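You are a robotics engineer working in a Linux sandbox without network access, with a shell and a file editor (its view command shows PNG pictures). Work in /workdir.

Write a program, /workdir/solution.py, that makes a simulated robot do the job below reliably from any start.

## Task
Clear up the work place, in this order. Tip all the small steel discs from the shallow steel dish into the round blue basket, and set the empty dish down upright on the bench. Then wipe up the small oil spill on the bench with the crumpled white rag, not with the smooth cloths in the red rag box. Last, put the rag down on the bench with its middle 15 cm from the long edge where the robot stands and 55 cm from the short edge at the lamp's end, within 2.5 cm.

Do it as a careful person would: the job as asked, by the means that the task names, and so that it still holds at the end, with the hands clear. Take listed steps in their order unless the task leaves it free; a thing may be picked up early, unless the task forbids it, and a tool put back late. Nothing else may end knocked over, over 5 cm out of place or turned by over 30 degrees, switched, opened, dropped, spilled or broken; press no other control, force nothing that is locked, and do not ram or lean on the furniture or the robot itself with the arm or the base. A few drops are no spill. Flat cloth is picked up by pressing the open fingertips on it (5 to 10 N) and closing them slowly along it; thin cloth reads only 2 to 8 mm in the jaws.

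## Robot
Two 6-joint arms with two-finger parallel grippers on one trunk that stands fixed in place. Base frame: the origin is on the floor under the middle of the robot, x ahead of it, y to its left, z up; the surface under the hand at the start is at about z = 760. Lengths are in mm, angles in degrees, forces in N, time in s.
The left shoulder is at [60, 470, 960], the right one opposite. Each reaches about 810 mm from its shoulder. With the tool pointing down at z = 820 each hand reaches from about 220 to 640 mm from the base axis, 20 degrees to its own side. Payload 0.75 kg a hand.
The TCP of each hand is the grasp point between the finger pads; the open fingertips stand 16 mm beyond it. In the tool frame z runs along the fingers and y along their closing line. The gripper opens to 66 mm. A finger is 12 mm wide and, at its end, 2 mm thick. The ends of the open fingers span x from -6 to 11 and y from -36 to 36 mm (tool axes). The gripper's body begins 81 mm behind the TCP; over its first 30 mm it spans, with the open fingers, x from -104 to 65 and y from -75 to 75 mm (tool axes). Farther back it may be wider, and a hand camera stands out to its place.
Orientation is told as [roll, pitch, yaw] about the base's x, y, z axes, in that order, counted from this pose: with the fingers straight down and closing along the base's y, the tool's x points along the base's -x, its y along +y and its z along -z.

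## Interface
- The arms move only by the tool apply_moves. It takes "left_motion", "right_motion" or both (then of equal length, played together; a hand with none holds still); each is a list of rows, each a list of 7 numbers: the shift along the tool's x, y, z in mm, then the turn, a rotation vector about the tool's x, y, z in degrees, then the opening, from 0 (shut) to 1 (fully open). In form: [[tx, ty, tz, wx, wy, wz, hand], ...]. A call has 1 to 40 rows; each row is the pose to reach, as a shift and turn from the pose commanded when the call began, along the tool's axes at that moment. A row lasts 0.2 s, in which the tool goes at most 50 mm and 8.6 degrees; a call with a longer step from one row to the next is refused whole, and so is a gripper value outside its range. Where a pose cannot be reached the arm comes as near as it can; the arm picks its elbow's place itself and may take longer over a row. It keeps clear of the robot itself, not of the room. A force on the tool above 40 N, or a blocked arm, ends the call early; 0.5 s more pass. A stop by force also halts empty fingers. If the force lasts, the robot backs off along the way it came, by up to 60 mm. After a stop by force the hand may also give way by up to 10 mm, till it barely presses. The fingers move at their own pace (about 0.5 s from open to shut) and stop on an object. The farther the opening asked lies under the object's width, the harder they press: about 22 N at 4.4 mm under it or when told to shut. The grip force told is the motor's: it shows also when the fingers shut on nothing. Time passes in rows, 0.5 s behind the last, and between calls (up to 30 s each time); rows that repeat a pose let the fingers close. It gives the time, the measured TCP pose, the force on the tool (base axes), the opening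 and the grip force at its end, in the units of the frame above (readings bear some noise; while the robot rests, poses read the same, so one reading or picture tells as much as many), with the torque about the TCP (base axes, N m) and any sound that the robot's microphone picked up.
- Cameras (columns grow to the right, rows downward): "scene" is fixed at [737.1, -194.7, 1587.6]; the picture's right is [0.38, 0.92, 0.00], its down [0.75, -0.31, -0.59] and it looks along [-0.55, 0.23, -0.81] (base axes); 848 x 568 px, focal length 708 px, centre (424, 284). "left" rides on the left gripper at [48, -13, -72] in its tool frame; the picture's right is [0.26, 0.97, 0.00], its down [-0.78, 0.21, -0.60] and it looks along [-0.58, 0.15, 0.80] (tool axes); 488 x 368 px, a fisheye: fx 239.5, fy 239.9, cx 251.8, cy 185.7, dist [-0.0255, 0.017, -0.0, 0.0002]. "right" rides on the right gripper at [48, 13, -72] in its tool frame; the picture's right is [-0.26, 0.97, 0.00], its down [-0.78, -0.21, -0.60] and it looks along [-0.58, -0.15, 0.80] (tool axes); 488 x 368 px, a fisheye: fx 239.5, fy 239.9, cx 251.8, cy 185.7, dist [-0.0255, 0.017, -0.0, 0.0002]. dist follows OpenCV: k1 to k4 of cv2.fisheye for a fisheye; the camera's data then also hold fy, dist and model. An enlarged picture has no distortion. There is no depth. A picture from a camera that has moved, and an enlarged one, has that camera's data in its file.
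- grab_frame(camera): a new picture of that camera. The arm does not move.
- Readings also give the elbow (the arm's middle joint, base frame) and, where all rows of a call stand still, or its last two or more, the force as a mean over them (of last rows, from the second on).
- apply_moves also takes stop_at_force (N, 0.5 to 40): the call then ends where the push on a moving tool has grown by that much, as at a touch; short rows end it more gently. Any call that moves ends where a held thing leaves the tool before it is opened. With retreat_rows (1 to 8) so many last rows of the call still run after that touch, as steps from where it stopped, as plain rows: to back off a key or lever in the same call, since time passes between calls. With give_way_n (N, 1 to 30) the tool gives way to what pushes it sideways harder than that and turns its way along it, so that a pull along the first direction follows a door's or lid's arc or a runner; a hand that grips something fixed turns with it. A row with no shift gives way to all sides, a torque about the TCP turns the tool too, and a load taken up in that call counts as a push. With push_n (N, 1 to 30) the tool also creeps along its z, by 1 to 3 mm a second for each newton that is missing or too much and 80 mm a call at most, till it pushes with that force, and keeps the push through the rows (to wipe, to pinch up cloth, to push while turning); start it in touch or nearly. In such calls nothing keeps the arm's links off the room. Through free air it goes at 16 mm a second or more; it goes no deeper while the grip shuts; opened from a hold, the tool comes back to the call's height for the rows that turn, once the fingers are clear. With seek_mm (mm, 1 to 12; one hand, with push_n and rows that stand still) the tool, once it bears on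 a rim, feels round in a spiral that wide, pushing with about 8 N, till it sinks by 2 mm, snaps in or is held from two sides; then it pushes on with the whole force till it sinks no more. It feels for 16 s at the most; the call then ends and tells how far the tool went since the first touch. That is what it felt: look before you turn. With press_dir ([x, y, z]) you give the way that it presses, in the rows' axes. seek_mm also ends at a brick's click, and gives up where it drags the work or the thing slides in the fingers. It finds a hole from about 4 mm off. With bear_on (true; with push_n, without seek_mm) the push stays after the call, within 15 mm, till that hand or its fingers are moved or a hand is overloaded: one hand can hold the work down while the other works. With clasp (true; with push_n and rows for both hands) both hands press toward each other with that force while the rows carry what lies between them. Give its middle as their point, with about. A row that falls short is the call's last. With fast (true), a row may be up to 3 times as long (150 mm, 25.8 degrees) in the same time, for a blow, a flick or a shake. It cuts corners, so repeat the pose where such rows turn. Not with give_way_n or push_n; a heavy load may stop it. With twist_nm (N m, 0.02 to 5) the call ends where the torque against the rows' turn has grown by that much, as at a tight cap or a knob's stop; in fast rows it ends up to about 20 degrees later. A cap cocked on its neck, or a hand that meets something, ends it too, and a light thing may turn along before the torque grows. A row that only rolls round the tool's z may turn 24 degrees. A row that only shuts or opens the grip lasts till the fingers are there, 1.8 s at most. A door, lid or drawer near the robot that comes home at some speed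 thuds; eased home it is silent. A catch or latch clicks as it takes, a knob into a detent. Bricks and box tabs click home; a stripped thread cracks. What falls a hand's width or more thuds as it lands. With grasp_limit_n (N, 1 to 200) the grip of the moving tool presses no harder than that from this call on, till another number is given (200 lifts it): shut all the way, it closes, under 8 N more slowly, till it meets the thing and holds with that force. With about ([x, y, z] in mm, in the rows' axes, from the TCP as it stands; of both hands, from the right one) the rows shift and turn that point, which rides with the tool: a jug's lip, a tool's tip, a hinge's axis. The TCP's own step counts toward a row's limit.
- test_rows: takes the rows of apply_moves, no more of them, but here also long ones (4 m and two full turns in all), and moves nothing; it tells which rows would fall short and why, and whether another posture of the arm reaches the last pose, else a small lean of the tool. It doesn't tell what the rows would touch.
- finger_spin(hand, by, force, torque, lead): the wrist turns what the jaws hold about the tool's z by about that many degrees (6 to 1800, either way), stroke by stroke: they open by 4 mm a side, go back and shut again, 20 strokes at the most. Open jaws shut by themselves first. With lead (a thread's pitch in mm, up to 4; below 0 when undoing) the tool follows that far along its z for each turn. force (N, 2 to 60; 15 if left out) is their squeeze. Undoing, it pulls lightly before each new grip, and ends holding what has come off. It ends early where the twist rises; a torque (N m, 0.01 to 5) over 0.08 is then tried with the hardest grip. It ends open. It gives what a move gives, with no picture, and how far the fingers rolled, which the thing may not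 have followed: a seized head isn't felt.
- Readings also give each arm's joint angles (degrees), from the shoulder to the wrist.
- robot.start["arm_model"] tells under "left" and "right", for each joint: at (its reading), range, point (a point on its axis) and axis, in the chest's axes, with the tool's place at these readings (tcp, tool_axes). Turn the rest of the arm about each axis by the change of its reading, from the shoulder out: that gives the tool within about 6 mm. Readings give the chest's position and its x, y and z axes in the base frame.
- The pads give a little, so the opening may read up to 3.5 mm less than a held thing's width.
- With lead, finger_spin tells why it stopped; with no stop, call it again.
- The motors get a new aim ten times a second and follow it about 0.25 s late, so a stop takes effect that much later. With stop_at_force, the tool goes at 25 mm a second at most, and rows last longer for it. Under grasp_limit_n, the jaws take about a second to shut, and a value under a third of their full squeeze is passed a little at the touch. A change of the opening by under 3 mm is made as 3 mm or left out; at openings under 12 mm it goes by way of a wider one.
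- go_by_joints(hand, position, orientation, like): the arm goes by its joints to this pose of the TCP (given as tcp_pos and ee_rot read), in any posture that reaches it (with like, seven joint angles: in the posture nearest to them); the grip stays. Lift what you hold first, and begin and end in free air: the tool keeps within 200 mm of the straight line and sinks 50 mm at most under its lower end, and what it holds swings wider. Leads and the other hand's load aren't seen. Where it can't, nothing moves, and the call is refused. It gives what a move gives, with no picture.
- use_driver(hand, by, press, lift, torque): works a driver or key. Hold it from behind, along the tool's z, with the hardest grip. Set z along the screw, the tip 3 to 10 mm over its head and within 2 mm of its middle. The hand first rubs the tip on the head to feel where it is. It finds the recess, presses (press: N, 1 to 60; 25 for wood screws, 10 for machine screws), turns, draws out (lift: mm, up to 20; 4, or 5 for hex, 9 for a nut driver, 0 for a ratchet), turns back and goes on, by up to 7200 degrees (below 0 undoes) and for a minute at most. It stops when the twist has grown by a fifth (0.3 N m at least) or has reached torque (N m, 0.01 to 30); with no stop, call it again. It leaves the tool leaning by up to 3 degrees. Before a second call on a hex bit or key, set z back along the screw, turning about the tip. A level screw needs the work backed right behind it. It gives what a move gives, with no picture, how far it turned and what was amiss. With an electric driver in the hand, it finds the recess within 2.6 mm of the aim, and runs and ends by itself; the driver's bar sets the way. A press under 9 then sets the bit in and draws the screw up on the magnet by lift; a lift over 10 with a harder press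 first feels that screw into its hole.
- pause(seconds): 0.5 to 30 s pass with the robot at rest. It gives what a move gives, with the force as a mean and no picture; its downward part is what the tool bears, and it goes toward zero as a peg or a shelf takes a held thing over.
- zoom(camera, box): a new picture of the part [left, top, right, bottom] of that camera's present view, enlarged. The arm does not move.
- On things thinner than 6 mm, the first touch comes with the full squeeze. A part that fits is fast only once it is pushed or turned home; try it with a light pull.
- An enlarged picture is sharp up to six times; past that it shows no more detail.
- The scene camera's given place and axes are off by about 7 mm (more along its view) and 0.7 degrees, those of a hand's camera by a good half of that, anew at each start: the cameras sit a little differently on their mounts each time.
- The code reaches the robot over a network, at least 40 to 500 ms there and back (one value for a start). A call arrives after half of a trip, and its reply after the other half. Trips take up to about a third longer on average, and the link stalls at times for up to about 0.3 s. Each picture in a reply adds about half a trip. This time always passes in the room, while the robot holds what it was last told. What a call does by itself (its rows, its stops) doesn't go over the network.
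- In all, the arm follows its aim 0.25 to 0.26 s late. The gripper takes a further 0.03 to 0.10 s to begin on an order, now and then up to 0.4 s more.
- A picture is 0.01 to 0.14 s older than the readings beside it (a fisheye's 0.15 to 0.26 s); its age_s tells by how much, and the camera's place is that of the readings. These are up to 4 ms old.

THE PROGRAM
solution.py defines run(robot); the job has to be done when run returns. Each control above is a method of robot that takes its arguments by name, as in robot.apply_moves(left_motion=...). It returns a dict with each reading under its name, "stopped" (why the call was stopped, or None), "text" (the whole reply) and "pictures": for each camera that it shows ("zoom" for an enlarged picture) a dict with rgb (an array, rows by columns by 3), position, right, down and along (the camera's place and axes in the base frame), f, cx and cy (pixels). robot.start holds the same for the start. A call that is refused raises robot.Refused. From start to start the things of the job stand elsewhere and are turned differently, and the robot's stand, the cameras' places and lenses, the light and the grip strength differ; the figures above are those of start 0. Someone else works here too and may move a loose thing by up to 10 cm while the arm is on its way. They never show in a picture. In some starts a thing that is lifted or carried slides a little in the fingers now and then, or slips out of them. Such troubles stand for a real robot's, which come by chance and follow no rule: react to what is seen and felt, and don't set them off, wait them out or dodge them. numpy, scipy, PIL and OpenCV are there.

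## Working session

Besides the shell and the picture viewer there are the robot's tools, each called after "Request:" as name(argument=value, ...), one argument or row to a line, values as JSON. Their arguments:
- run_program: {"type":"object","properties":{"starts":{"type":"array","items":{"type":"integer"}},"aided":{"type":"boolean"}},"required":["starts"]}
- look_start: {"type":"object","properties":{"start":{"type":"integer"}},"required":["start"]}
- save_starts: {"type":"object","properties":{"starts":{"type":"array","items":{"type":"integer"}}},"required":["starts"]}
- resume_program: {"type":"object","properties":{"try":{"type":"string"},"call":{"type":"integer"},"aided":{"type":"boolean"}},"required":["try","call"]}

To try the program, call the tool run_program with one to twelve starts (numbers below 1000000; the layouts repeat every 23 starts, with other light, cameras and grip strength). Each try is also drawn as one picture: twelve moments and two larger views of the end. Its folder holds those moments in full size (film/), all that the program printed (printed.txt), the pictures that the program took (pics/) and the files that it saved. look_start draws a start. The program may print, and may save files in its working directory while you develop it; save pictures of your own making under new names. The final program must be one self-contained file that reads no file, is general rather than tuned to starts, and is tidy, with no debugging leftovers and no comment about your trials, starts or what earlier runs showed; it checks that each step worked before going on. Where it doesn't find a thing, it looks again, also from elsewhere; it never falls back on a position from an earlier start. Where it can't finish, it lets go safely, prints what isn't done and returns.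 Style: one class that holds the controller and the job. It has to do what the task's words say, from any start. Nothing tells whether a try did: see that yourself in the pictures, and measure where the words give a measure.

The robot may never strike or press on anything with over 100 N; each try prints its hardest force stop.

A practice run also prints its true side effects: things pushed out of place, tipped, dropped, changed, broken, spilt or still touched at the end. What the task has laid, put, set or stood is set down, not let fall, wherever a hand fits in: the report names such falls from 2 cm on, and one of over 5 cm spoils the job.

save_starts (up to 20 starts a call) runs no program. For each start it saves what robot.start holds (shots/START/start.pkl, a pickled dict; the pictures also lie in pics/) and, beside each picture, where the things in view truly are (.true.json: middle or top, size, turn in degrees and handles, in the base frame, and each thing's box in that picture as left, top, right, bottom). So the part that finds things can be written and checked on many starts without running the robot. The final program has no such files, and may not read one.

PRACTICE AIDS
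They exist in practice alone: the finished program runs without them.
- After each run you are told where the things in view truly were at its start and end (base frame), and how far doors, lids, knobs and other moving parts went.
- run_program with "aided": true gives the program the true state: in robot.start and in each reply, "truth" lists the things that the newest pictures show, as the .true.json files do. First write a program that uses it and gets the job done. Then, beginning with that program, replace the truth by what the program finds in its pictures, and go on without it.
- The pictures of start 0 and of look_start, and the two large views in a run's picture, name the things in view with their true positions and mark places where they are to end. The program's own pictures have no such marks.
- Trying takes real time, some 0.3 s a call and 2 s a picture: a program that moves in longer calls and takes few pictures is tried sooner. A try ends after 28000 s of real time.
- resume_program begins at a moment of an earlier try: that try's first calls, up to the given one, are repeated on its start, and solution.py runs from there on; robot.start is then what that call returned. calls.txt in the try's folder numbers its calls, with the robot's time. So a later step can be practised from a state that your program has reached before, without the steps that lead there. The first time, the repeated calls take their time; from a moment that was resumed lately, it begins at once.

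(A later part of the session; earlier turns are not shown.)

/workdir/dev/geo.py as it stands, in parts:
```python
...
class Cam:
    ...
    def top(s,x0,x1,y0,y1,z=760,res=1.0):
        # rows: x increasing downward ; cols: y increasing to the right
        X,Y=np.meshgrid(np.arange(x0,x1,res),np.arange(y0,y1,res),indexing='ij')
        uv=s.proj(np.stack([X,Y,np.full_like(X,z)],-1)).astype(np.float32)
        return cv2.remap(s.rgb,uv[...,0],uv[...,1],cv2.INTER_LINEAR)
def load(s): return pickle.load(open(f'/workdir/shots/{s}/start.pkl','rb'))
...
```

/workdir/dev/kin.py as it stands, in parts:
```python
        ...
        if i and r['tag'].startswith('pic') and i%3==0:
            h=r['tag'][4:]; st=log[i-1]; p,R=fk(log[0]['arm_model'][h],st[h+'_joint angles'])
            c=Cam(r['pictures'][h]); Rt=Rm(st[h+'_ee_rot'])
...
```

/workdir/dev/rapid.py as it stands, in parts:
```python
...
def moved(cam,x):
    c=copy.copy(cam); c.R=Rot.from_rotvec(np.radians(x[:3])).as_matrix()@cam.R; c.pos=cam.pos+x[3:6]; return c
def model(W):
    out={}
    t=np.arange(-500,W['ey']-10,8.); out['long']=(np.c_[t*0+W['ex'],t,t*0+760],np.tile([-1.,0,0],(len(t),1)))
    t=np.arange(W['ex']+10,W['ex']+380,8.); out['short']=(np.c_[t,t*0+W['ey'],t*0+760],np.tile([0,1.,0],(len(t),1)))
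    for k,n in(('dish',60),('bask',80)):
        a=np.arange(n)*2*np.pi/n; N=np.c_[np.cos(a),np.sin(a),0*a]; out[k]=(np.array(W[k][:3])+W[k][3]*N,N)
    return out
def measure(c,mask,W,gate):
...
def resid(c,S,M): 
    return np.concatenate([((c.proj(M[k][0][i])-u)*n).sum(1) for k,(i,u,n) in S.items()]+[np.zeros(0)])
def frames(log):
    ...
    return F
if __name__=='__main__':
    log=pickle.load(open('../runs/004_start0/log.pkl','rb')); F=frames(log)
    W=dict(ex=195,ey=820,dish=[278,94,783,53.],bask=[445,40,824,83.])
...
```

```bash
cd /workdir/dev && cat > jm.py <<'E'
from rapid import *
J=[0,1,3,4,5,6]
def joints(m,q):
    R=np.eye(3);p=np.zeros(3);A=[];P=[]
    for a,pt,q0,qi in zip(m['axis'],m['point'],m['at'],q):
        a=np.array(a); 
        if not a.any(): continue
        a=a/np.linalg.norm(a); A.append(R@a); P.append(R@pt+p+[0,0,960])
        Ri=Rot.from_rotvec(a*np.radians(qi-q0)).as_matrix()
        p=p+R@(pt-Ri@pt); R=R@Ri
    return np.array(A),np.array(P)
def toX(f,v):
    A,P=f['AP']; dq=v[:6]
    return np.r_[dq@A+f['Rt']@v[9:12], np.radians(dq)@np.cross(A,f['cam'].pos-P)+f['Rt']@v[6:9]]
def analyse(log,W,hands=('left','right'),init=None,per=(0.15,1.0)):
    FF=frames(log)
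    for h in hands:
        F=[f for f in FF if f['h']==h]
        for f in F: f['AP']=joints(log[0]['arm_model'][h],f['q'])
        x0=np.array(init[h]); pr=np.array([3]*6+[4]*3+[.4]*3)
        v=least_squares(lambda v:np.r_[np.concatenate([(toX(f,v)-x0)/[1,1,1,5,5,5] for f in F]),v/pr],np.zeros(12)).x
        v=np.r_[v,0,0,np.zeros(6*len(F))]
        for it,gate in enumerate([10,8,5,3,2,2]):
            def MM(v):
                M=model(W); M['long']=(M['long'][0]+[v[12],0,0],0); M['short']=(M['short'][0]+[0,v[13],0],0); return M
            XX=lambda v,j: toX(F[j],v)+v[14+6*j:20+6*j]
            for j,f in enumerate(F): f['S']=measure(moved(f['cam'],XX(v,j)),f['mask'],W,gate)
            def fun(v):
                M=MM(v); return np.r_[np.concatenate([resid(moved(f['cam'],XX(v,j)),f['S'],M)/.6 for j,f in enumerate(F)]),v[:12]/pr,v[12:14]/5,(v[14:].reshape(-1,6)/np.repeat(per,3)).ravel()]
            o=least_squares(fun,v,loss='soft_l1',f_scale=1,max_nfev=8); v=o.x
        sd=np.sqrt(np.diag(np.linalg.inv(o.jac.T@o.jac)))
        print(h,'dq',np.round(v[:6],2).tolist(),'mount',v[6:9],np.round(v[9:12],2).tolist(),'edges',v[12:14],'\n sd',sd[:14])
        M=MM(v)
        for j,f in enumerate(F):
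            x=XX(v,j); c=moved(f['cam'],x); r=resid(c,f['S'],M); A,P=f['AP']
            print(np.round(f['tcp']),np.round(f['e']),'rot',x[:3],'tcp',np.radians(v[:6])@np.cross(A,f['tcp']-P),'own',v[14+6*j:20+6*j],{k[0]:len(s[0]) for k,s in f['S'].items()},round(np.median(abs(r)),2) if len(r) else '')
if __name__=='__main__':
    log=pickle.load(open('../runs/004_start0/log.pkl','rb'))
    analyse(log,dict(ex=197,ey=818,dish=[278,94,783,55.],bask=[445,40,822,82.]),init=dict(left=[3.4,2.6,-3.5,7.5,4.7,9],right=[-1.5,-.9,4.6,1,3,-6]))
E
time python3 jm.py
```

```text
left dq [-0.88, 2.01, -2.43, -0.46, 4.28, -4.32] mount [-2.  -1.4 -9.7] [0.01, 0.27, 0.06] edges [3.6 6.1] 
 sd [0.1 0.3 0.4 0.1 0.3 0.4 1.4 1.1 1.4 0.2 0.2 0.4 0.3 2.5]
[ 315.  162. 1082.] [ 0.  0. -0.] rot [ 3.3  2.3 -3.4] tcp [ 3.7  7.7 -1.3] own [ 0.1 -0.1  0.   0.4 -0.1 -0.7] {'l': 62, 's': 33, 'd': 60, 'b': 25} 0.09
[349. 150. 999.] [ 0.  0. -0.] rot [ 3.3  2.6 -3.6] tcp [ 3.7  8.2 -2.5] own [ 0.2  0.  -0.  -0.6 -0.5  2. ] {'l': 26, 's': 15, 'd': 37, 'b': 30} 0.11
[349. 149. 899.] [ 0.  0. -0.] rot [ 3.1  2.5 -3.7] tcp [ 3.7  8.  -3.5] own [-0.  -0.   0.   0.2 -0.2  1.8] {'d': 30, 'b': 13} 0.16
[349. 299. 890.] [ 1.  2. -0.] rot [ 2.2  3.5 -3.7] tcp [ 1.6  6.6 -0.9] own [-0. -0.  0.  0.  0.  0.] {} 
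[349. 449. 892.] [ 0.  2. -0.] rot [ 0.3  4.1 -3.8] tcp [-1.2  5.9  0.5] own [-0.2  0.  -0.   0.1 -0.4 -0.9] {'s': 10} 0.03
[348. 450. 988.] [ 0.  2. -0.] rot [ 0.3  3.6 -3.6] tcp [-1.7  6.1  2.4] own [-0.2 -0.5 -0.   1.5 -0.5 -1.4] {'l': 33, 's': 18} 0.06
[348. 303. 995.] [ 0.  1. -0.] rot [ 2.4  3.3 -3.5] tcp [1.3 6.9 0.8] own [ 0.2 -0.1  0.1  0.7  1.  -2. ] {'l': 23, 's': 25, 'd': 19, 'b': 9} 0.09
[400.  52. 993.] [ 1.  1. -0.] rot [ 3.4  2.4 -3.4] tcp [ 2.9 12.1 -6.3] own [ 0.2 -0.  -0.   0.2 -3.   1.2] {'s': 6, 'd': 24, 'b': 65} 0.07
[351.   1. 917.] [ 0.  0. -0.] rot [ 3.4  2.2 -3.7] tcp [ 4.7 11.6 -6.6] own [-0.1  0.2 -0.1  2.4  0.4  4. ] {'d': 41, 'b': 42} 0.17
[349. 150. 933.] [ 2. -0. 44.] rot [ 2.7  2.5 -3.9] tcp [ 3.8  8.1 -2.8] own [-0.2 -0.  -0.3  0.5 -3.2  1.5] {'l': 19, 'd': 26, 'b': 10} 0.09
[349. 151. 934.] [  0.   2. -45.] rot [ 3.6  2.6 -3.4] tcp [ 3.8  8.  -2.8] own [0.4 0.  0.3 1.1 0.4 0. ] {'d': 42, 'b': 40} 0.12
[349. 151. 934.] [ -1.   2. -90.] rot [ 3.4  2.7 -3.5] tcp [ 3.8  8.1 -2.8] own [ 0.1  0.3  0.1  4.8  1.4 -0.5] {'l': 27, 'd': 28, 'b': 29} 0.14
[348. 152. 944.] [ 0. 20. -0.] rot [ 1.4  3.  -4.4] tcp [ 3.   8.4 -1.2] own [ 0.3  0.  -0.1 -0.4 -0.7  1.2] {'l': 35, 'd': 53, 'b': 18} 0.11
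[350. 151. 934.] [  2. -18.  -0.] rot [ 4.8  1.8 -2.2] tcp [ 6.7  8.5 -3.3] own [-0.1  0.1  0.  -0.3  1.1 -2.4] {'s': 13, 'd': 9, 'b': 18} 0.12
[348. 152. 944.] [21.  0.  0.] rot [ 3.4  2.9 -2.6] tcp [ 3.6  8.4 -0.4] own [ 0.  -0.6 -0.3 -0.2  0.9  0.4] {'l': 46, 's': 40, 'd': 28} 0.13
[349. 150. 934.] [-18.   2.  -0.] rot [ 2.5  2.  -4.8] tcp [ 2.3  5.2 -4.3] own [ 0.3  0.3 -0.  -0.6  0.5 -2.2] {'d': 39, 'b': 28} 0.21
[348. 153. 895.] [0. 1. 0.] rot [ 2.9  2.8 -3.6] tcp [ 3.7  7.9 -3.4] own [-0.1  0.2  0.1 -0.7 -0.5  2.7] {'d': 32, 'b': 12} 0.23
[ 334.  347. 1072.] [1. 1. 0.] rot [ 1.9  3.1 -3.6] tcp [0.1 6.8 2.3] own [-0.1 -0.5 -0.1  0.8 -1.7 -3.1] {'l': 49, 's': 30, 'd': 38, 'b': 12} 0.07
right dq [1.19, 0.72, -0.0, -2.58, -0.82, -3.45] mount [-2.7 -0.7 -1.3] [0.0, 0.79, -0.03] edges [ 3.5 -0. ] 
 sd [0.2 0.4 0.7 0.3 0.6 0.5 1.8 1.5 2.4 0.3 0.3 0.4 2.1 5. ]
[ 276.  -87. 1082.] [-1.  0.  0.] rot [-1.2 -1.5  4.2] tcp [ 1.9  3.9 -5.6] own [-0.  -0.1 -0.   0.4 -0.   0.5] {'d': 50, 'b': 19} 0.12
[ 302. -298. 1072.] [-1.  2.  0.] rot [-2.  -0.7  4.6] tcp [ 5.1  0.2 -3.8] own [ 0.   0.   0.  -0.1  0.   0. ] {} 
[ 348. -204.  996.] [-1.  1.  0.] rot [-1.8 -0.9  5.2] tcp [ 3.   1.7 -5. ] own [-0.   0.1  0.1 -1.1  0.  -0.2] {'b': 7} 0.15
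[ 350. -201.  881.] [-0.  0.  0.] rot [-1.6 -0.8  6. ] tcp [ 1.1  1.5 -5. ] own [-0.  0. -0. -0.  0.  0.] {} 
[349. -54. 874.] [-1.  1.  0.] rot [-1.3 -1.1  5.4] tcp [-0.6  2.5 -6.4] own [ 0.   0.1 -0.1 -0.4 -0.6  0.2] {'d': 8, 'b': 20} 0.14
[351. -51. 970.] [-3.  2.  0.] rot [-1.3 -1.2  4.7] tcp [ 0.5  3.4 -6.6] own [-0.   0.   0.   0.1  0.4 -2.4] {'d': 24, 'b': 31} 0.12
[329.  25. 893.] [-1.  1.  0.] rot [-1.  -1.4  4.5] tcp [-1.4  3.  -7.2] own [ 0.1  0.  -0.2  0.  -0.1  0.1] {'d': 36, 'b': 40} 0.15
[ 349. -100.  929.] [-0.  3. 45.] rot [-1.9 -1.4  5.3] tcp [ 0.8  2.5 -6. ] own [-0.  -0.   0.   0.3  0.8  0.1] {'b': 38} 0.13
[ 349. -101.  929.] [ -3.  -0. -45.] rot [-0.8 -1.4  5.3] tcp [ 0.8  2.5 -6. ] own [ 0.  -0.   0.   0.2  0.  -0.1] {'l': 31} 0.03
[ 348. -102.  944.] [-1. 20. -0.] rot [-0.6 -1.2  4.7] tcp [ 0.1  1.6 -8.7] own [-0.  -0.1  0.1  0.1 -0.3  0.4] {'d': 26, 'b': 7} 0.19
real	0m15.954s
user	0m21.764s
sys	0m0.194s
```

```bash
cd /workdir && cat > dev/lib0.py <<'E'
import numpy as np, pickle, time
from scipy.spatial.transform import Rotation as Rot
R0=np.diag([-1.,1,-1])
def Rm(e): return Rot.from_euler('xyz',e,degrees=True).as_matrix()@R0
def Em(R): return Rot.from_matrix(R@R0).as_euler('xyz',degrees=True)
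class B:
    def __init__(s,robot):
        s.r=robot; s.log=[robot.start]; s.st=robot.start; s.cmd={h:(np.array(s.st[h+'_tcp_pos']),Rm(s.st[h+'_ee_rot'])) for h in('left','right')}; s.op={'left':1,'right':1}; s.truth=robot.start.get('truth')
    def rec(s,tag,r,h=None):
        r=dict(r); r['tag']=tag; s.log.append(r)
        if 'truth' in r: s.truth=r['truth']
        if 'time_s' in r:
            s.st=r
            extra=[l for l in r['text'].split('\n') if not l.startswith(('left_','right_','chest','time_s','left joints','right joints'))]
            print(f"{r['time_s']:5.1f} {tag:8s}",r[h+'_tcp_pos'],r[h+'_ee_rot'],'F',r[h+'_contact_force'],'w',r[h+'_width'],r[h+'_gripper_force'],r['stopped'] or '',extra or '')
        return r
    def pos(s,h): return np.array(s.st[h+'_tcp_pos'])
    def go(s,h,p,e):
        r=s.rec('go',s.r.go_by_joints(hand=h,position=[float(x) for x in p],orientation=[float(x) for x in e]),h); s.cmd[h]=(np.array(p,float),Rm(e)); return r
    def pic(s,h): return s.rec('pic_'+h,s.r.grab_frame(camera=h))
    def path(s,h,poses,op=None,step=30,turn=6,hold=0,tag='mv',**kw):
        p0,Q0=s.cmd[h]; rows=[]; p,Q=p0,Q0; o=s.op[h] if op is None else op
        for p1,Q1 in poses:
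            p1=np.array(p1,float); Q1=Q if Q1 is None else Q1; rv=Rot.from_matrix(Q.T@Q1).as_rotvec()
            n=int(max(1,np.ceil(np.linalg.norm(p1-p)/step),np.ceil(np.degrees(np.linalg.norm(rv))/turn)))
            for t in np.arange(1,n+1)/n:
                rows.append([*(Q0.T@(p+t*(p1-p)-p0)),*np.degrees(Rot.from_matrix(Q0.T@Q@Rot.from_rotvec(t*rv).as_matrix()).as_rotvec()),o])
            p,Q=p1,Q1
        rows+=[rows[-1]]*hold
        r=s.rec(tag,s.r.apply_moves(**{h+'_motion':[[float(x) for x in w] for w in rows]},**kw),h); s.op[h]=o
        s.cmd[h]=(p,Q) if not r['stopped'] else (s.pos(h),Q)
        if 'push_n' in kw: s.cmd[h]=(np.r_[p[:2],s.pos(h)[2]],Q)
        return r
    def rel(s,h,d,**kw): return s.path(h,[(s.cmd[h][0]+d,None)],**kw)
    def grip(s,h,ops,tag='grip',**kw):
        r=s.rec(tag,s.r.apply_moves(**{h+'_motion':[[0,0,0,0,0,0,float(o)] for o in ops]},**kw),h); s.op[h]=ops[-1]; return r
    def thing(s,n): 
        return next((t for t in s.truth if t['name']==n),None)
    def save(s): pickle.dump(s.log,open('log.pkl','wb'))
E
cat dev/lib0.py > solution.py; cat >> solution.py <<'E'
def run(robot):
    b=B(robot); h='right'
    try:
        rag=np.array(b.thing('white rag')['centre'])
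        b.go('left',(330,250,1050),(0,0,0))
        b.go(h,(340,-60,860),(0,0,0))
        b.go(h,(350,-80,810),(0,0,0))
        b.rel(h,[0,0,-60],step=5,stop_at_force=5,tag='touch5')
        b.rec('pause',robot.pause(seconds=1),h)
        b.rel(h,[0,0,30],tag='up')
        b.rel(h,[0,0,-50],step=2,stop_at_force=3,tag='touch3')
        b.rel(h,[0,0,30],tag='up')
        b.go(h,(rag[0],rag[1],860),(0,0,0)); b.pic(h)
        b.go(h,(rag[0],rag[1],810),(0,0,0))
        b.rel(h,[0,0,-50],step=4,stop_at_force=5,tag='touchrag')
        b.grip(h,[1]*5,push_n=7,tag='press')
        b.pic(h)
        b.grip(h,list(np.linspace(1,0,12))+[0]*3,push_n=7,tag='pinch')
        b.pic(h); print(b.thing('white rag'))
        b.rel(h,[0,0,120],tag='lift'); b.pic(h); b.pic('scene'); print(b.thing('white rag'))
        b.path(h,[((290,-52,880),None)]); 
        b.rel(h,[0,0,-60]); b.rel(h,[0,0,-60],step=4,stop_at_force=5,tag='touch')
        b.pic('scene'); print(b.thing('white rag'))
        p=b.cmd[h][0]
        b.path(h,[(p+d,None) for d in ([0,40,0],[0,-40,0],[0,0,0])],step=10,push_n=5,tag='wipe')
        b.pic('scene'); print(b.thing('white rag'))
        b.rel(h,[0,0,100],tag='lift');b.rel(h,[0,-150,30],tag='away')
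        b.pic('scene'); b.pic(h); b.pic('left')
        print([t for t in b.truth if 'disc' not in t['name']])
    finally: b.save()
E
```

```text
(no output)
```

Request:
run_program(
  starts=[0],
  aided=true,
)

```text
start 0: the program ran to its end; ended at 42 s after 30 calls; force stops 0; side effects: white rag is still touched; picture: runs/005_start0/film.png
truly, at the start (base frame, mm): steel sample dish middle [278.0, 94.0, 772.0], turned 168.0 degrees; blue basket middle [445.0, 40.0, 793.0], turned -90.0 degrees; sample disc middle [266.0, 96.0, 765.0], turned -95.0 degrees; sample disc middle [282.0, 82.0, 765.0], turned -95.0 degrees; sample disc middle [286.0, 103.0, 765.0], turned -130.0 degrees; sample disc middle [246.0, 101.0, 765.0], turned -157.0 degrees; sample disc middle [253.0, 73.0, 765.0], turned 175.0 degrees; sample disc middle [279.0, 61.0, 765.0], turned -146.0 degrees; sample disc middle [304.0, 74.0, 765.0], turned -143.0 degrees; sample disc middle [310.0, 102.0, 765.0], turned 174.0 degrees; sample disc middle [292.0, 124.0, 765.0], turned 174.0 degrees; sample disc middle [263.0, 123.0, 765.0], turned -72.0 degrees; white rag middle [313.0, -197.0, 768.0], its own corners [[227.0, -219.0, 760.0], [348.0, -282.0, 760.0], [387.0, -169.0, 764.0], [282.0, -105.0, 760.0]], 76% lying open; dimmer dial middle [557.0, 136.0, 797.0], turned to 0.0 degrees (shut 0.0, open 270.0); lamp dimmer middle [582.0, 244.0, 794.0], turned -5.0 degrees; passed disc middle [450.0, -310.0, 770.0], turned -61.0 degrees
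truly, at the end (base frame, mm): steel sample dish middle [278.0, 94.0, 772.0], turned 168.0 degrees; blue basket middle [445.0, 40.0, 793.0], turned -90.0 degrees; sample disc middle [266.0, 96.0, 765.0], turned -95.0 degrees; sample disc middle [282.0, 82.0, 765.0], turned -95.0 degrees; sample disc middle [286.0, 103.0, 765.0], turned -130.0 degrees; sample disc middle [246.0, 101.0, 765.0], turned -157.0 degrees; sample disc middle [253.0, 73.0, 765.0], turned 175.0 degrees; sample disc middle [279.0, 61.0, 765.0], turned -146.0 degrees; sample disc middle [304.0, 74.0, 765.0], turned -143.0 degrees; sample disc middle [310.0, 102.0, 765.0], turned 174.0 degrees; sample disc middle [292.0, 124.0, 765.0], turned 174.0 degrees; sample disc middle [263.0, 123.0, 765.0], turned -72.0 degrees; white rag middle [288.0, -196.0, 858.0], its own corners [[194.0, -188.0, 857.0], [296.0, -208.0, 799.0], [329.0, -157.0, 846.0], [294.0, -187.0, 808.0]], 26% lying open; steel disc middle [320.0, -369.0, 761.0], turned -67.0 degrees; steel disc middle [346.0, -364.0, 761.0], turned -9.0 degrees; steel disc middle [316.0, -377.0, 764.0], turned -13.0 degrees
truly, parts that move: dimmer dial turns from 0 (shut) to 270 (open) degrees: 0 at the start, 0 to 0 on the way, 0 at the end
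8.0, -126.0, 768.0]], 'lies_open': 0.57}
 28.4 lift     [309.7, -198.9, 876.5] [-1.3, 1.0, 0.1] F [-1.6, -0.2, -9.5] w 2.2 2.8  
{'name': 'white rag', 'centre': [304.0, -199.0, 846.0], 'corners': [[368.0, -203.0, 828.0], [361.0, -169.0, 829.0], [211.0, -211.0, 852.0], [237.0, -229.0, 875.0]], 'top_z': 886.0, 'own_corners': [[211.0, -211.0, 852.0], [312.0, -223.0, 784.0], [349.0, -162.0, 821.0], [303.0, -181.0, 791.0]], 'lies_open': 0.3}
 30.2 mv       [290.3, -56.0, 871.1] [-0.1, -0.2, 0.2] F [-8.6, -17.0, -0.2] w 2.2 2.0  
 31.1 mv       [291.9, -51.1, 816.5] [0.3, -0.4, 0.2] F [2.3, 3.0, 6.0] w 2.2 2.4  
 34.1 touch    [292.7, -49.2, 779.4] [0.6, -0.5, 0.3] F [2.1, 5.1, 1.7] w 2.2 2.6 stopped in row 12 (right hand): the force on the tool changed by as much as was asked; the commanded pose now lies on the row's line, as far along as the tool got ["stopped in row 12 (right hand): the force on the tool changed by as much as was asked; the commanded pose now lies on the row's line, as far along as the tool got"]
{'name': 'white rag', 'centre': [286.0, -50.0, 769.0], 'corners': [[342.0, -79.0, 764.0], [333.0, -16.0, 760.0], [202.0, -24.0, 760.0], [219.0, -65.0, 780.0]], 'top_z': 792.0, 'own_corners': [[202.0, -24.0, 760.0], [296.0, -72.0, 760.0], [327.0, -11.0, 761.0], [287.0, -27.0, 762.0]], 'lies_open': 0.34}
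 38.0 wipe     [297.4, -49.0, 779.4] [1.7, -1.2, 0.2] F [-7.7, -19.3, 11.6] w 2.2 2.6  
{'name': 'white rag', 'centre': [290.0, -50.0, 769.0], 'corners': [[349.0, -82.0, 766.0], [342.0, -19.0, 761.0], [195.0, -29.0, 764.0], [231.0, -63.0, 774.0]], 'top_z': 787.0, 'own_corners': [[195.0, -29.0, 764.0], [296.0, -72.0, 760.0], [342.0, -19.0, 761.0], [287.0, -25.0, 760.0]], 'lies_open': 0.34}
 39.4 lift     [290.3, -55.0, 849.8] [-1.1, 0.4, 0.3] F [-0.7, -1.6, -9.2] w 2.2 2.6  
 41.2 away     [292.3, -199.0, 889.4] [0.0, 0.3, 0.3] F [9.8, 12.8, -1.5] w 2.2 2.9  
[{'name': 'steel sample dish', 'centre': [278.0, 94.0, 772.0], 'size': [110.0, 107.0, 23.0], 'yaw': 168.0, 'tilt': 0, 'foot_top_z': [760.0, 783.0]}, {'name': 'blue basket', 'centre': [445.0, 40.0, 793.0], 'size': [166.0, 166.0, 66.0], 'yaw': -90.0, 'tilt': 0, 'foot_top_z': [760.0, 826.0]}, {'name': 'white rag', 'centre': [288.0, -196.0, 858.0], 'corners': [[352.0, -198.0, 838.0], [350.0, -171.0, 849.0], [195.0, -186.0, 857.0], [220.0, -222.0, 879.0]], 'top_z': 896.0, 'own_corners': [[195.0, -186.0, 857.0], [296.0, -211.0, 800.0], [329.0, -157.0, 846.0], [294.0, -189.0, 808.0]], 'lies_open': 0.26}]
```

```bash
cd /workdir/runs/005_start0 && head -18 printed.txt | cut -c1-330; cat > /workdir/dev/sheet.py <<'E'
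import sys,glob,cv2,numpy as np,os
# sheet.py rundir cols height [filter substrings or index range a:b]
d=sys.argv[1]; cols=int(sys.argv[2]); H=int(sys.argv[3]); sel=sys.argv[4:]
fs=sorted(glob.glob(f'/workdir/runs/{d}*/pics/*.png'))
def keep(f):
    b=os.path.basename(f); n=int(b.split('_')[0])
    if not sel: return n>0
    for s in sel:
        if ':' in s:
            a,c=s.split(':')
            if int(a)<=n<=int(c): return True
        elif s.isdigit():
            if n==int(s): return True
        elif s in b: return True
    return False
fs=[f for f in fs if keep(f)]
W=int(H*1.36); ims=[]
for f in fs:
    im=cv2.imread(f); k=min(H/im.shape[0],W/im.shape[1]); im=cv2.resize(im,None,fx=k,fy=k,interpolation=cv2.INTER_AREA if k<1 else cv2.INTER_CUBIC)
    o=np.zeros((H,W,3),np.uint8); o[:im.shape[0],:im.shape[1]]=im[:H,:W]; cv2.putText(o,os.path.basename(f)[:-4],(4,16),0,.55,(0,255,255),2); ims.append(o)
while len(ims)%cols: ims.append(np.zeros((H,W,3),np.uint8))
cv2.imwrite('/workdir/dev/t.png',np.vstack([np.hstack(ims[i:i+cols]) for i in range(0,len(ims),cols)]))
print(len(fs))
E
python3 /workdir/dev/sheet.py 005 4 340
```

```text
  1.2 go       [331.8, 247.0, 1038.9] [1.3, 1.7, 0.0] F [11.8, -9.7, 5.3] w 66.0 0.0  
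  2.6 go       [338.8, -60.1, 858.8] [-0.3, 0.2, -0.1] F [2.2, 4.0, 5.9] w 66.0 0.0  
  3.5 go       [349.2, -79.4, 808.9] [-0.2, 0.2, -0.1] F [2.6, 4.1, 5.5] w 66.0 0.2  
  5.8 touch5   [349.7, -79.2, 778.7] [0.1, 0.0, 0.5] F [5.1, 5.7, 2.6] w 64.9 0.0 stopped in row 9 (right hand): the force on the tool changed by as much as was asked; the commanded pose now lies on the row's line, as far along as the tool got ["stopped in row 9 (right hand): the force on the tool changed by as much as was asked
  7.4 pause    [349.7, -79.5, 778.8] [0.0, 0.0, 0.6] F [6.1, 5.5, 2.0] w 65.3 0.0  
  8.2 up       [346.0, -84.6, 791.7] [-1.3, 1.0, 0.2] F [1.0, 0.8, -8.3] w 66.0 0.1  
  9.3 touch3   [345.8, -84.7, 792.9] [-1.3, 1.0, 0.2] F [6.2, 6.8, 0.4] w 66.0 0.0 stopped in row 3 (right hand): the force on the tool changed by as much as was asked; the commanded pose now lies on the row's line, as far along as the tool got ["stopped in row 3 (right hand): the force on the tool changed by as much as was aske
 10.1 up       [341.8, -89.6, 806.5] [-2.6, 2.0, 0.2] F [-1.7, -2.0, -9.2] w 66.0 0.1  
 11.4 go       [309.6, -198.3, 846.1] [-1.7, 1.6, 0.1] F [9.9, 12.7, -4.9] w 66.0 0.1  
 12.4 go       [312.1, -196.2, 811.2] [-0.2, 0.1, 0.2] F [2.1, 3.3, 6.2] w 66.0 0.0  
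 15.1 touchrag [313.0, -195.7, 779.3] [0.0, 0.0, 0.3] F [0.3, -0.1, 3.0] w 65.6 0.0 stopped in row 10 (right hand): the force on the tool changed by as much as was asked; the commanded pose now lies on the row's line, as far along as the tool got ["stopped in row 10 (right hand): the force on the tool changed by as much as was a
 16.6 press    [315.6, -192.7, 778.4] [0.8, -0.8, 0.4] F [-1.8, -3.5, 18.4] w 65.1 0.0  
 26.9 pinch    [316.1, -191.0, 778.2] [1.0, -1.0, 0.1] F [-1.2, -1.3, 13.1] w 3.1 5.1  
{'name': 'white rag', 'centre': [309.0, -192.0, 768.0], 'corners': [[382.0, -156.0, 761.0], [298.0, -126.0, 768.0], [213.0, -217.0, 782.0], [327.0, -268.0, 762.0]], 'top_z': 795.0, 'own_corners': [[213.0, -217.0, 782.0], [327.0, -268.0, 762.0], [382.0, -156.0, 761.0], [298.0, -126.0, 768.0]], 'lies_open': 0.57}
 28.4 lift     [309.7, -198.9, 876.5] [-1.3, 1.0, 0.1] F [-1.6, -0.2, -9.5] w 2.2 2.8  
{'name': 'white rag', 'centre': [304.0, -199.0, 846.0], 'corners': [[368.0, -203.0, 828.0], [361.0, -169.0, 829.0], [211.0, -211.0, 852.0], [237.0, -229.0, 875.0]], 'top_z': 886.0, 'own_corners': [[211.0, -211.0, 852.0], [312.0, -223.0, 784.0], [349.0, -162.0, 821.0], [303.0, -181.0, 791.0]], 'lies_open': 0.3}
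 30.2 mv       [290.3, -56.0, 871.1] [-0.1, -0.2, 0.2] F [-8.6, -17.0, -0.2] w 2.2 2.0  
 31.1 mv       [291.9, -51.1, 816.5] [0.3, -0.4, 0.2] F [2.3, 3.0, 6.0] w 2.2 2.4  
10
```

View /workdir/dev/t.png

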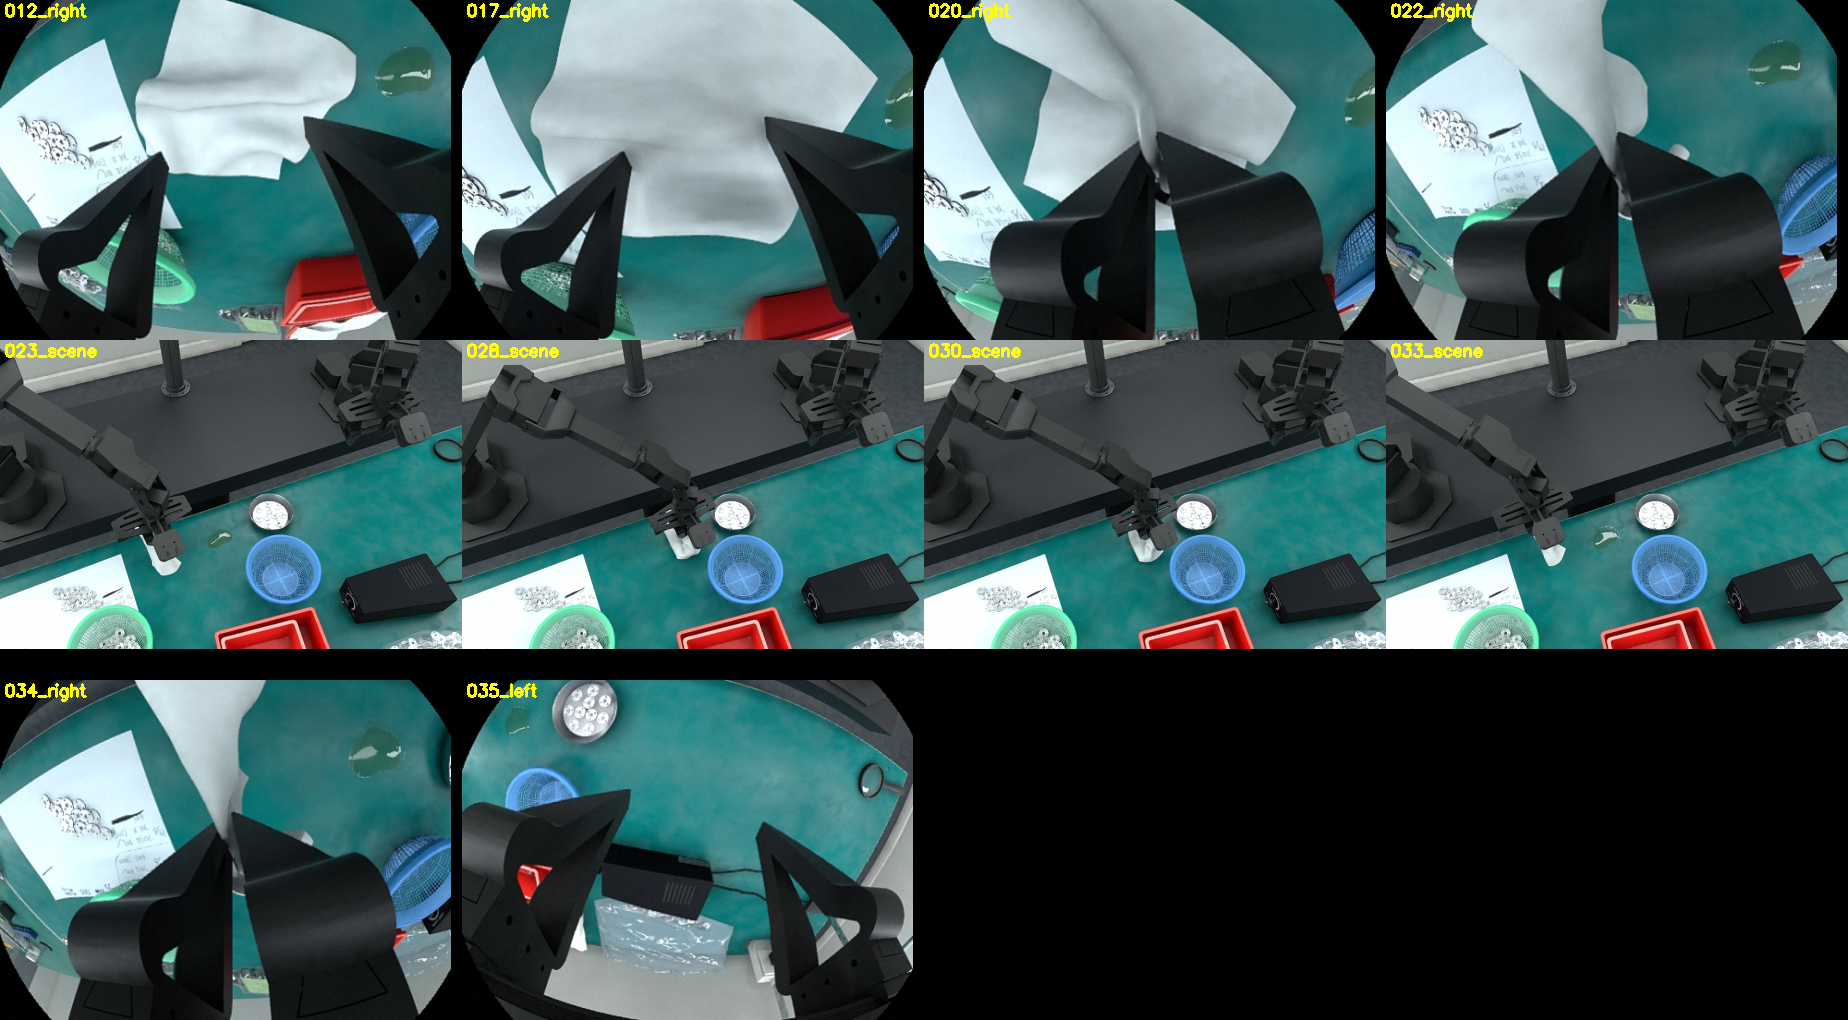

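```bash
cd /workdir/dev && python3 - <<'E'
from geo import *
log=pickle.load(open('../runs/005_start0/log.pkl','rb'))
P=[r for r in log[1:] if r['tag'].startswith('pic')]
ims=[]
for r in [P[0],P[3],P[8],P[4],P[7]]:
    c=Cam(list(r['pictures'].values())[0]); ims.append(c.top(220,370,-130,20,res=.4))
save('t.png',np.hstack(ims))
E
```

```text
(no output)
```

View /workdir/dev/t.png

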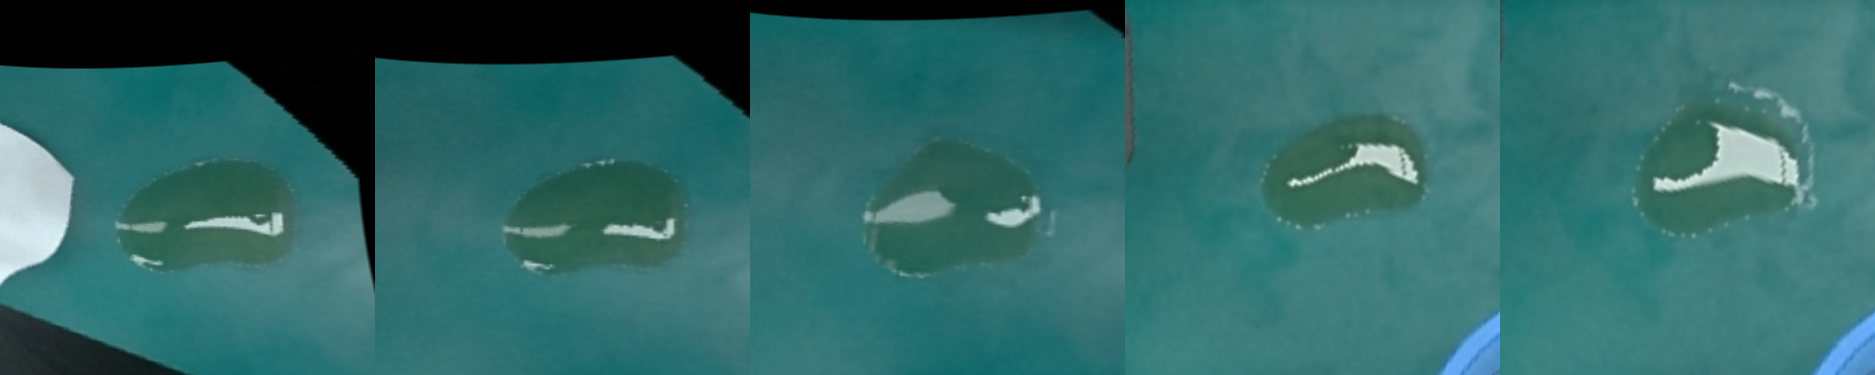

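```bash
cd /workdir && tail -12 runs/005_start0/calls.txt; cat dev/lib0.py > solution.py; cat >> solution.py <<'E'
def run(robot):
    b=B(robot); h='right'; b.op[h]=0
    try:
        for k in range(5):
            b.go(h,(292,-150,900),(0,0,0))
            b.go(h,(292,-50,830),(0,0,0))
            b.rel(h,[0,0,-70],step=4,stop_at_force=5,tag='touch')
            p=b.cmd[h][0]
            b.path(h,[(p+d,None) for d in ([-15,45,0],[-15,-45,0],[0,-45,0],[0,45,0],[15,45,0],[15,-45,0],[0,0,0])],step=15,push_n=5,tag='wipe')
            b.rel(h,[0,0,120],tag='lift');b.rel(h,[0,-120,0],tag='away')
            b.rec('zoom',robot.zoom(camera='scene',box=[330,315,480,415])); b.pic(h)
            print(b.thing('white rag'))
    finally: b.save()
E
```

```text
19 28.5 s grab_frame
20 30.2 s apply_moves
21 31.1 s apply_moves
22 34.1 s apply_moves
23 34.1 s grab_frame
24 38.0 s apply_moves
25 38.0 s grab_frame
26 39.4 s apply_moves
27 41.2 s apply_moves
28 41.3 s grab_frame
29 41.4 s grab_frame
30 41.5 s grab_frame
```

Request:
resume_program(
  try="runs/005_start0",
  call=27,
  aided=true,
)

```text
start 0: the program ran to its end; ended at 107 s after 40 calls; force stops 0; side effects: white rag is still touched; picture: runs/006_start0/film.png
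truly, at the start (base frame, mm): steel sample dish middle [278.0, 94.0, 772.0], turned 168.0 degrees; blue basket middle [445.0, 40.0, 793.0], turned -90.0 degrees; sample disc middle [266.0, 96.0, 765.0], turned -95.0 degrees; sample disc middle [282.0, 82.0, 765.0], turned -95.0 degrees; sample disc middle [286.0, 103.0, 765.0], turned -130.0 degrees; sample disc middle [246.0, 101.0, 765.0], turned -157.0 degrees; sample disc middle [253.0, 73.0, 765.0], turned 175.0 degrees; sample disc middle [279.0, 61.0, 765.0], turned -146.0 degrees; sample disc middle [304.0, 74.0, 765.0], turned -143.0 degrees; sample disc middle [310.0, 102.0, 765.0], turned 174.0 degrees; sample disc middle [292.0, 124.0, 765.0], turned 174.0 degrees; sample disc middle [263.0, 123.0, 765.0], turned -72.0 degrees; white rag middle [313.0, -197.0, 768.0], its own corners [[227.0, -219.0, 760.0], [348.0, -282.0, 760.0], [387.0, -169.0, 764.0], [282.0, -105.0, 760.0]], 76% lying open; dimmer dial middle [557.0, 136.0, 797.0], turned to 0.0 degrees (shut 0.0, open 270.0); lamp dimmer middle [582.0, 244.0, 794.0], turned -5.0 degrees; passed disc middle [450.0, -310.0, 770.0], turned -61.0 degrees
truly, at the end (base frame, mm): steel sample dish middle [278.0, 94.0, 772.0], turned 168.0 degrees; blue basket middle [445.0, 40.0, 793.0], turned -90.0 degrees; sample disc middle [266.0, 96.0, 765.0], turned -95.0 degrees; sample disc middle [282.0, 82.0, 765.0], turned -95.0 degrees; sample disc middle [286.0, 103.0, 765.0], turned -130.0 degrees; sample disc middle [246.0, 101.0, 765.0], turned -157.0 degrees; sample disc middle [253.0, 73.0, 765.0], turned 175.0 degrees; sample disc middle [279.0, 61.0, 765.0], turned -146.0 degrees; sample disc middle [304.0, 74.0, 765.0], turned -143.0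 degrees; sample disc middle [310.0, 102.0, 765.0], turned 174.0 degrees; sample disc middle [292.0, 124.0, 765.0], turned 174.0 degrees; sample disc middle [263.0, 123.0, 765.0], turned -72.0 degrees; white rag middle [285.0, -168.0, 847.0], its own corners [[213.0, -170.0, 829.0], [297.0, -178.0, 814.0], [329.0, -146.0, 825.0], [273.0, -170.0, 818.0]], 18% lying open; steel disc middle [346.0, -364.0, 761.0], turned -9.0 degrees; steel disc middle [320.0, -369.0, 761.0], turned -67.0 degrees; passed disc middle [429.0, -328.0, 768.0], turned 57.0 degrees
truly, parts that move: dimmer dial turns from 0 (shut) to 270 (open) degrees: 0 at the start, 0 to 0 on the way, 0 at the end
6.0, -195.0, 845.0]], 'top_z': 884.0, 'own_corners': [[209.0, -171.0, 826.0], [293.0, -181.0, 795.0], [324.0, -131.0, 835.0], [286.0, -161.0, 821.0]], 'lies_open': 0.23}
 81.5 go       [290.2, -155.1, 893.2] [-0.7, 0.6, 0.0] F [-7.2, -10.6, -2.4] w 2.2 2.4  
 82.7 go       [290.3, -57.1, 825.2] [-1.0, 0.7, 0.1] F [-7.4, -15.7, 3.9] w 2.2 2.0  
 84.3 touch    [290.7, -54.2, 812.9] [-0.8, 0.6, 0.0] F [-0.5, -0.4, -2.6] w 2.2 2.6 stopped in row 5 (right hand): the force on the tool changed by as much as was asked; the commanded pose now lies on the row's line, as far along as the tool got ["stopped in row 5 (right hand): the force on the tool changed by as much as was asked; the commanded pose now lies on the row's line, as far along as the tool got"]
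 90.4 wipe     [300.0, -57.5, 779.4] [-0.2, -0.4, -0.4] F [-5.8, -20.4, 15.4] w 2.2 3.0  
 91.8 lift     [289.1, -57.0, 867.3] [-2.9, 1.5, 0.0] F [0.5, -0.8, -8.8] w 2.2 3.0  
 93.2 away     [289.8, -170.2, 881.1] [-1.9, 1.4, 0.0] F [10.0, 14.0, -2.6] w 2.2 2.3  
{'name': 'white rag', 'centre': [284.0, -166.0, 849.0], 'corners': [[354.0, -153.0, 838.0], [354.0, -145.0, 837.0], [212.0, -162.0, 838.0], [206.0, -177.0, 834.0]], 'top_z': 886.0, 'own_corners': [[211.0, -176.0, 827.0], [303.0, -172.0, 804.0], [326.0, -139.0, 832.0], [268.0, -170.0, 824.0]], 'lies_open': 0.19}
 94.2 go       [290.7, -154.4, 895.4] [-0.6, 0.4, 0.0] F [-8.6, -12.9, -1.2] w 2.2 2.5  
 95.4 go       [289.8, -56.9, 825.2] [-1.3, 0.6, 0.1] F [-7.7, -15.4, 2.8] w 2.2 2.5  
 97.5 touch    [291.4, -52.7, 804.8] [-0.8, 0.4, 0.0] F [0.8, 2.5, -2.8] w 2.2 2.8 stopped in row 8 (right hand): the force on the tool changed by as much as was asked; the commanded pose now lies on the row's line, as far along as the tool got ["stopped in row 8 (right hand): the force on the tool changed by as much as was asked; the commanded pose now lies on the row's line, as far along as the tool got"]
103.7 wipe     [301.4, -58.3, 778.8] [-0.2, -0.4, -0.4] F [-5.0, -22.7, 15.2] w 2.0 2.6  
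105.0 lift     [289.6, -56.5, 868.2] [-2.7, 1.5, 0.0] F [0.3, -0.9, -9.4] w 2.2 2.2  
106.4 away     [289.3, -170.8, 879.6] [-1.7, 1.4, 0.0] F [10.4, 12.9, -2.4] w 2.2 1.9  
{'name': 'white rag', 'centre': [285.0, -168.0, 847.0], 'corners': [[353.0, -156.0, 829.0], [355.0, -150.0, 832.0], [212.0, -162.0, 840.0], [208.0, -176.0, 832.0]], 'top_z': 885.0, 'own_corners': [[213.0, -172.0, 828.0], [297.0, -177.0, 814.0], [328.0, -145.0, 825.0], [272.0, -169.0, 819.0]], 'lies_open': 0.18}
```

```bash
cd /workdir && python3 dev/sheet.py 006 5 270 zoom right; cut -c1-110 runs/006*/printed.txt | head -14
```

```text
10
 42.2 go       [289.8, -154.5, 895.7] [-0.5, 0.5, -0.2] F [-8.0, -13.0, -1.6] w 2.2 2.5  
 43.3 go       [289.9, -56.8, 825.3] [-1.2, 0.7, -0.1] F [-8.0, -15.2, 2.8] w 2.2 2.6  
 45.2 touch    [291.7, -52.8, 808.4] [-0.7, 0.5, -0.2] F [1.0, 2.3, -2.8] w 2.2 2.5 stopped in row 7 (right ha
 51.4 wipe     [299.8, -56.2, 779.3] [-0.2, -0.6, -0.2] F [-5.1, -18.7, 14.2] w 2.0 2.3  
 52.8 lift     [289.6, -57.6, 868.4] [-2.9, 1.4, -0.1] F [-0.6, -1.9, -8.2] w 2.2 2.8  
 54.3 away     [289.5, -170.7, 880.1] [-2.0, 1.3, 0.0] F [10.1, 15.2, -2.3] w 2.2 2.5  
{'name': 'white rag', 'centre': [284.0, -166.0, 848.0], 'corners': [[360.0, -159.0, 841.0], [340.0, -130.0, 83
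 55.4 go       [290.6, -154.2, 895.4] [-0.7, 0.3, 0.0] F [-8.0, -13.5, -1.3] w 2.2 2.8  
 56.6 go       [289.7, -57.1, 825.3] [-1.3, 0.5, 0.0] F [-8.0, -14.3, 4.1] w 2.2 2.1  
 58.5 touch    [291.5, -52.5, 807.9] [-0.8, 0.3, 0.0] F [1.5, 2.8, -2.4] w 2.2 2.5 stopped in row 7 (right han
 64.7 wipe     [301.2, -58.7, 778.8] [-0.3, -0.5, -0.3] F [-5.1, -22.3, 15.2] w 2.0 2.6  
 66.1 lift     [289.0, -56.8, 867.2] [-2.7, 1.4, 0.0] F [1.2, -0.9, -9.4] w 2.2 2.5  
 67.4 away     [289.5, -170.4, 880.3] [-1.8, 1.3, 0.0] F [10.0, 13.8, -2.7] w 2.2 2.1  
{'name': 'white rag', 'centre': [285.0, -169.0, 849.0], 'corners': [[359.0, -161.0, 839.0], [360.0, -154.0, 84
```

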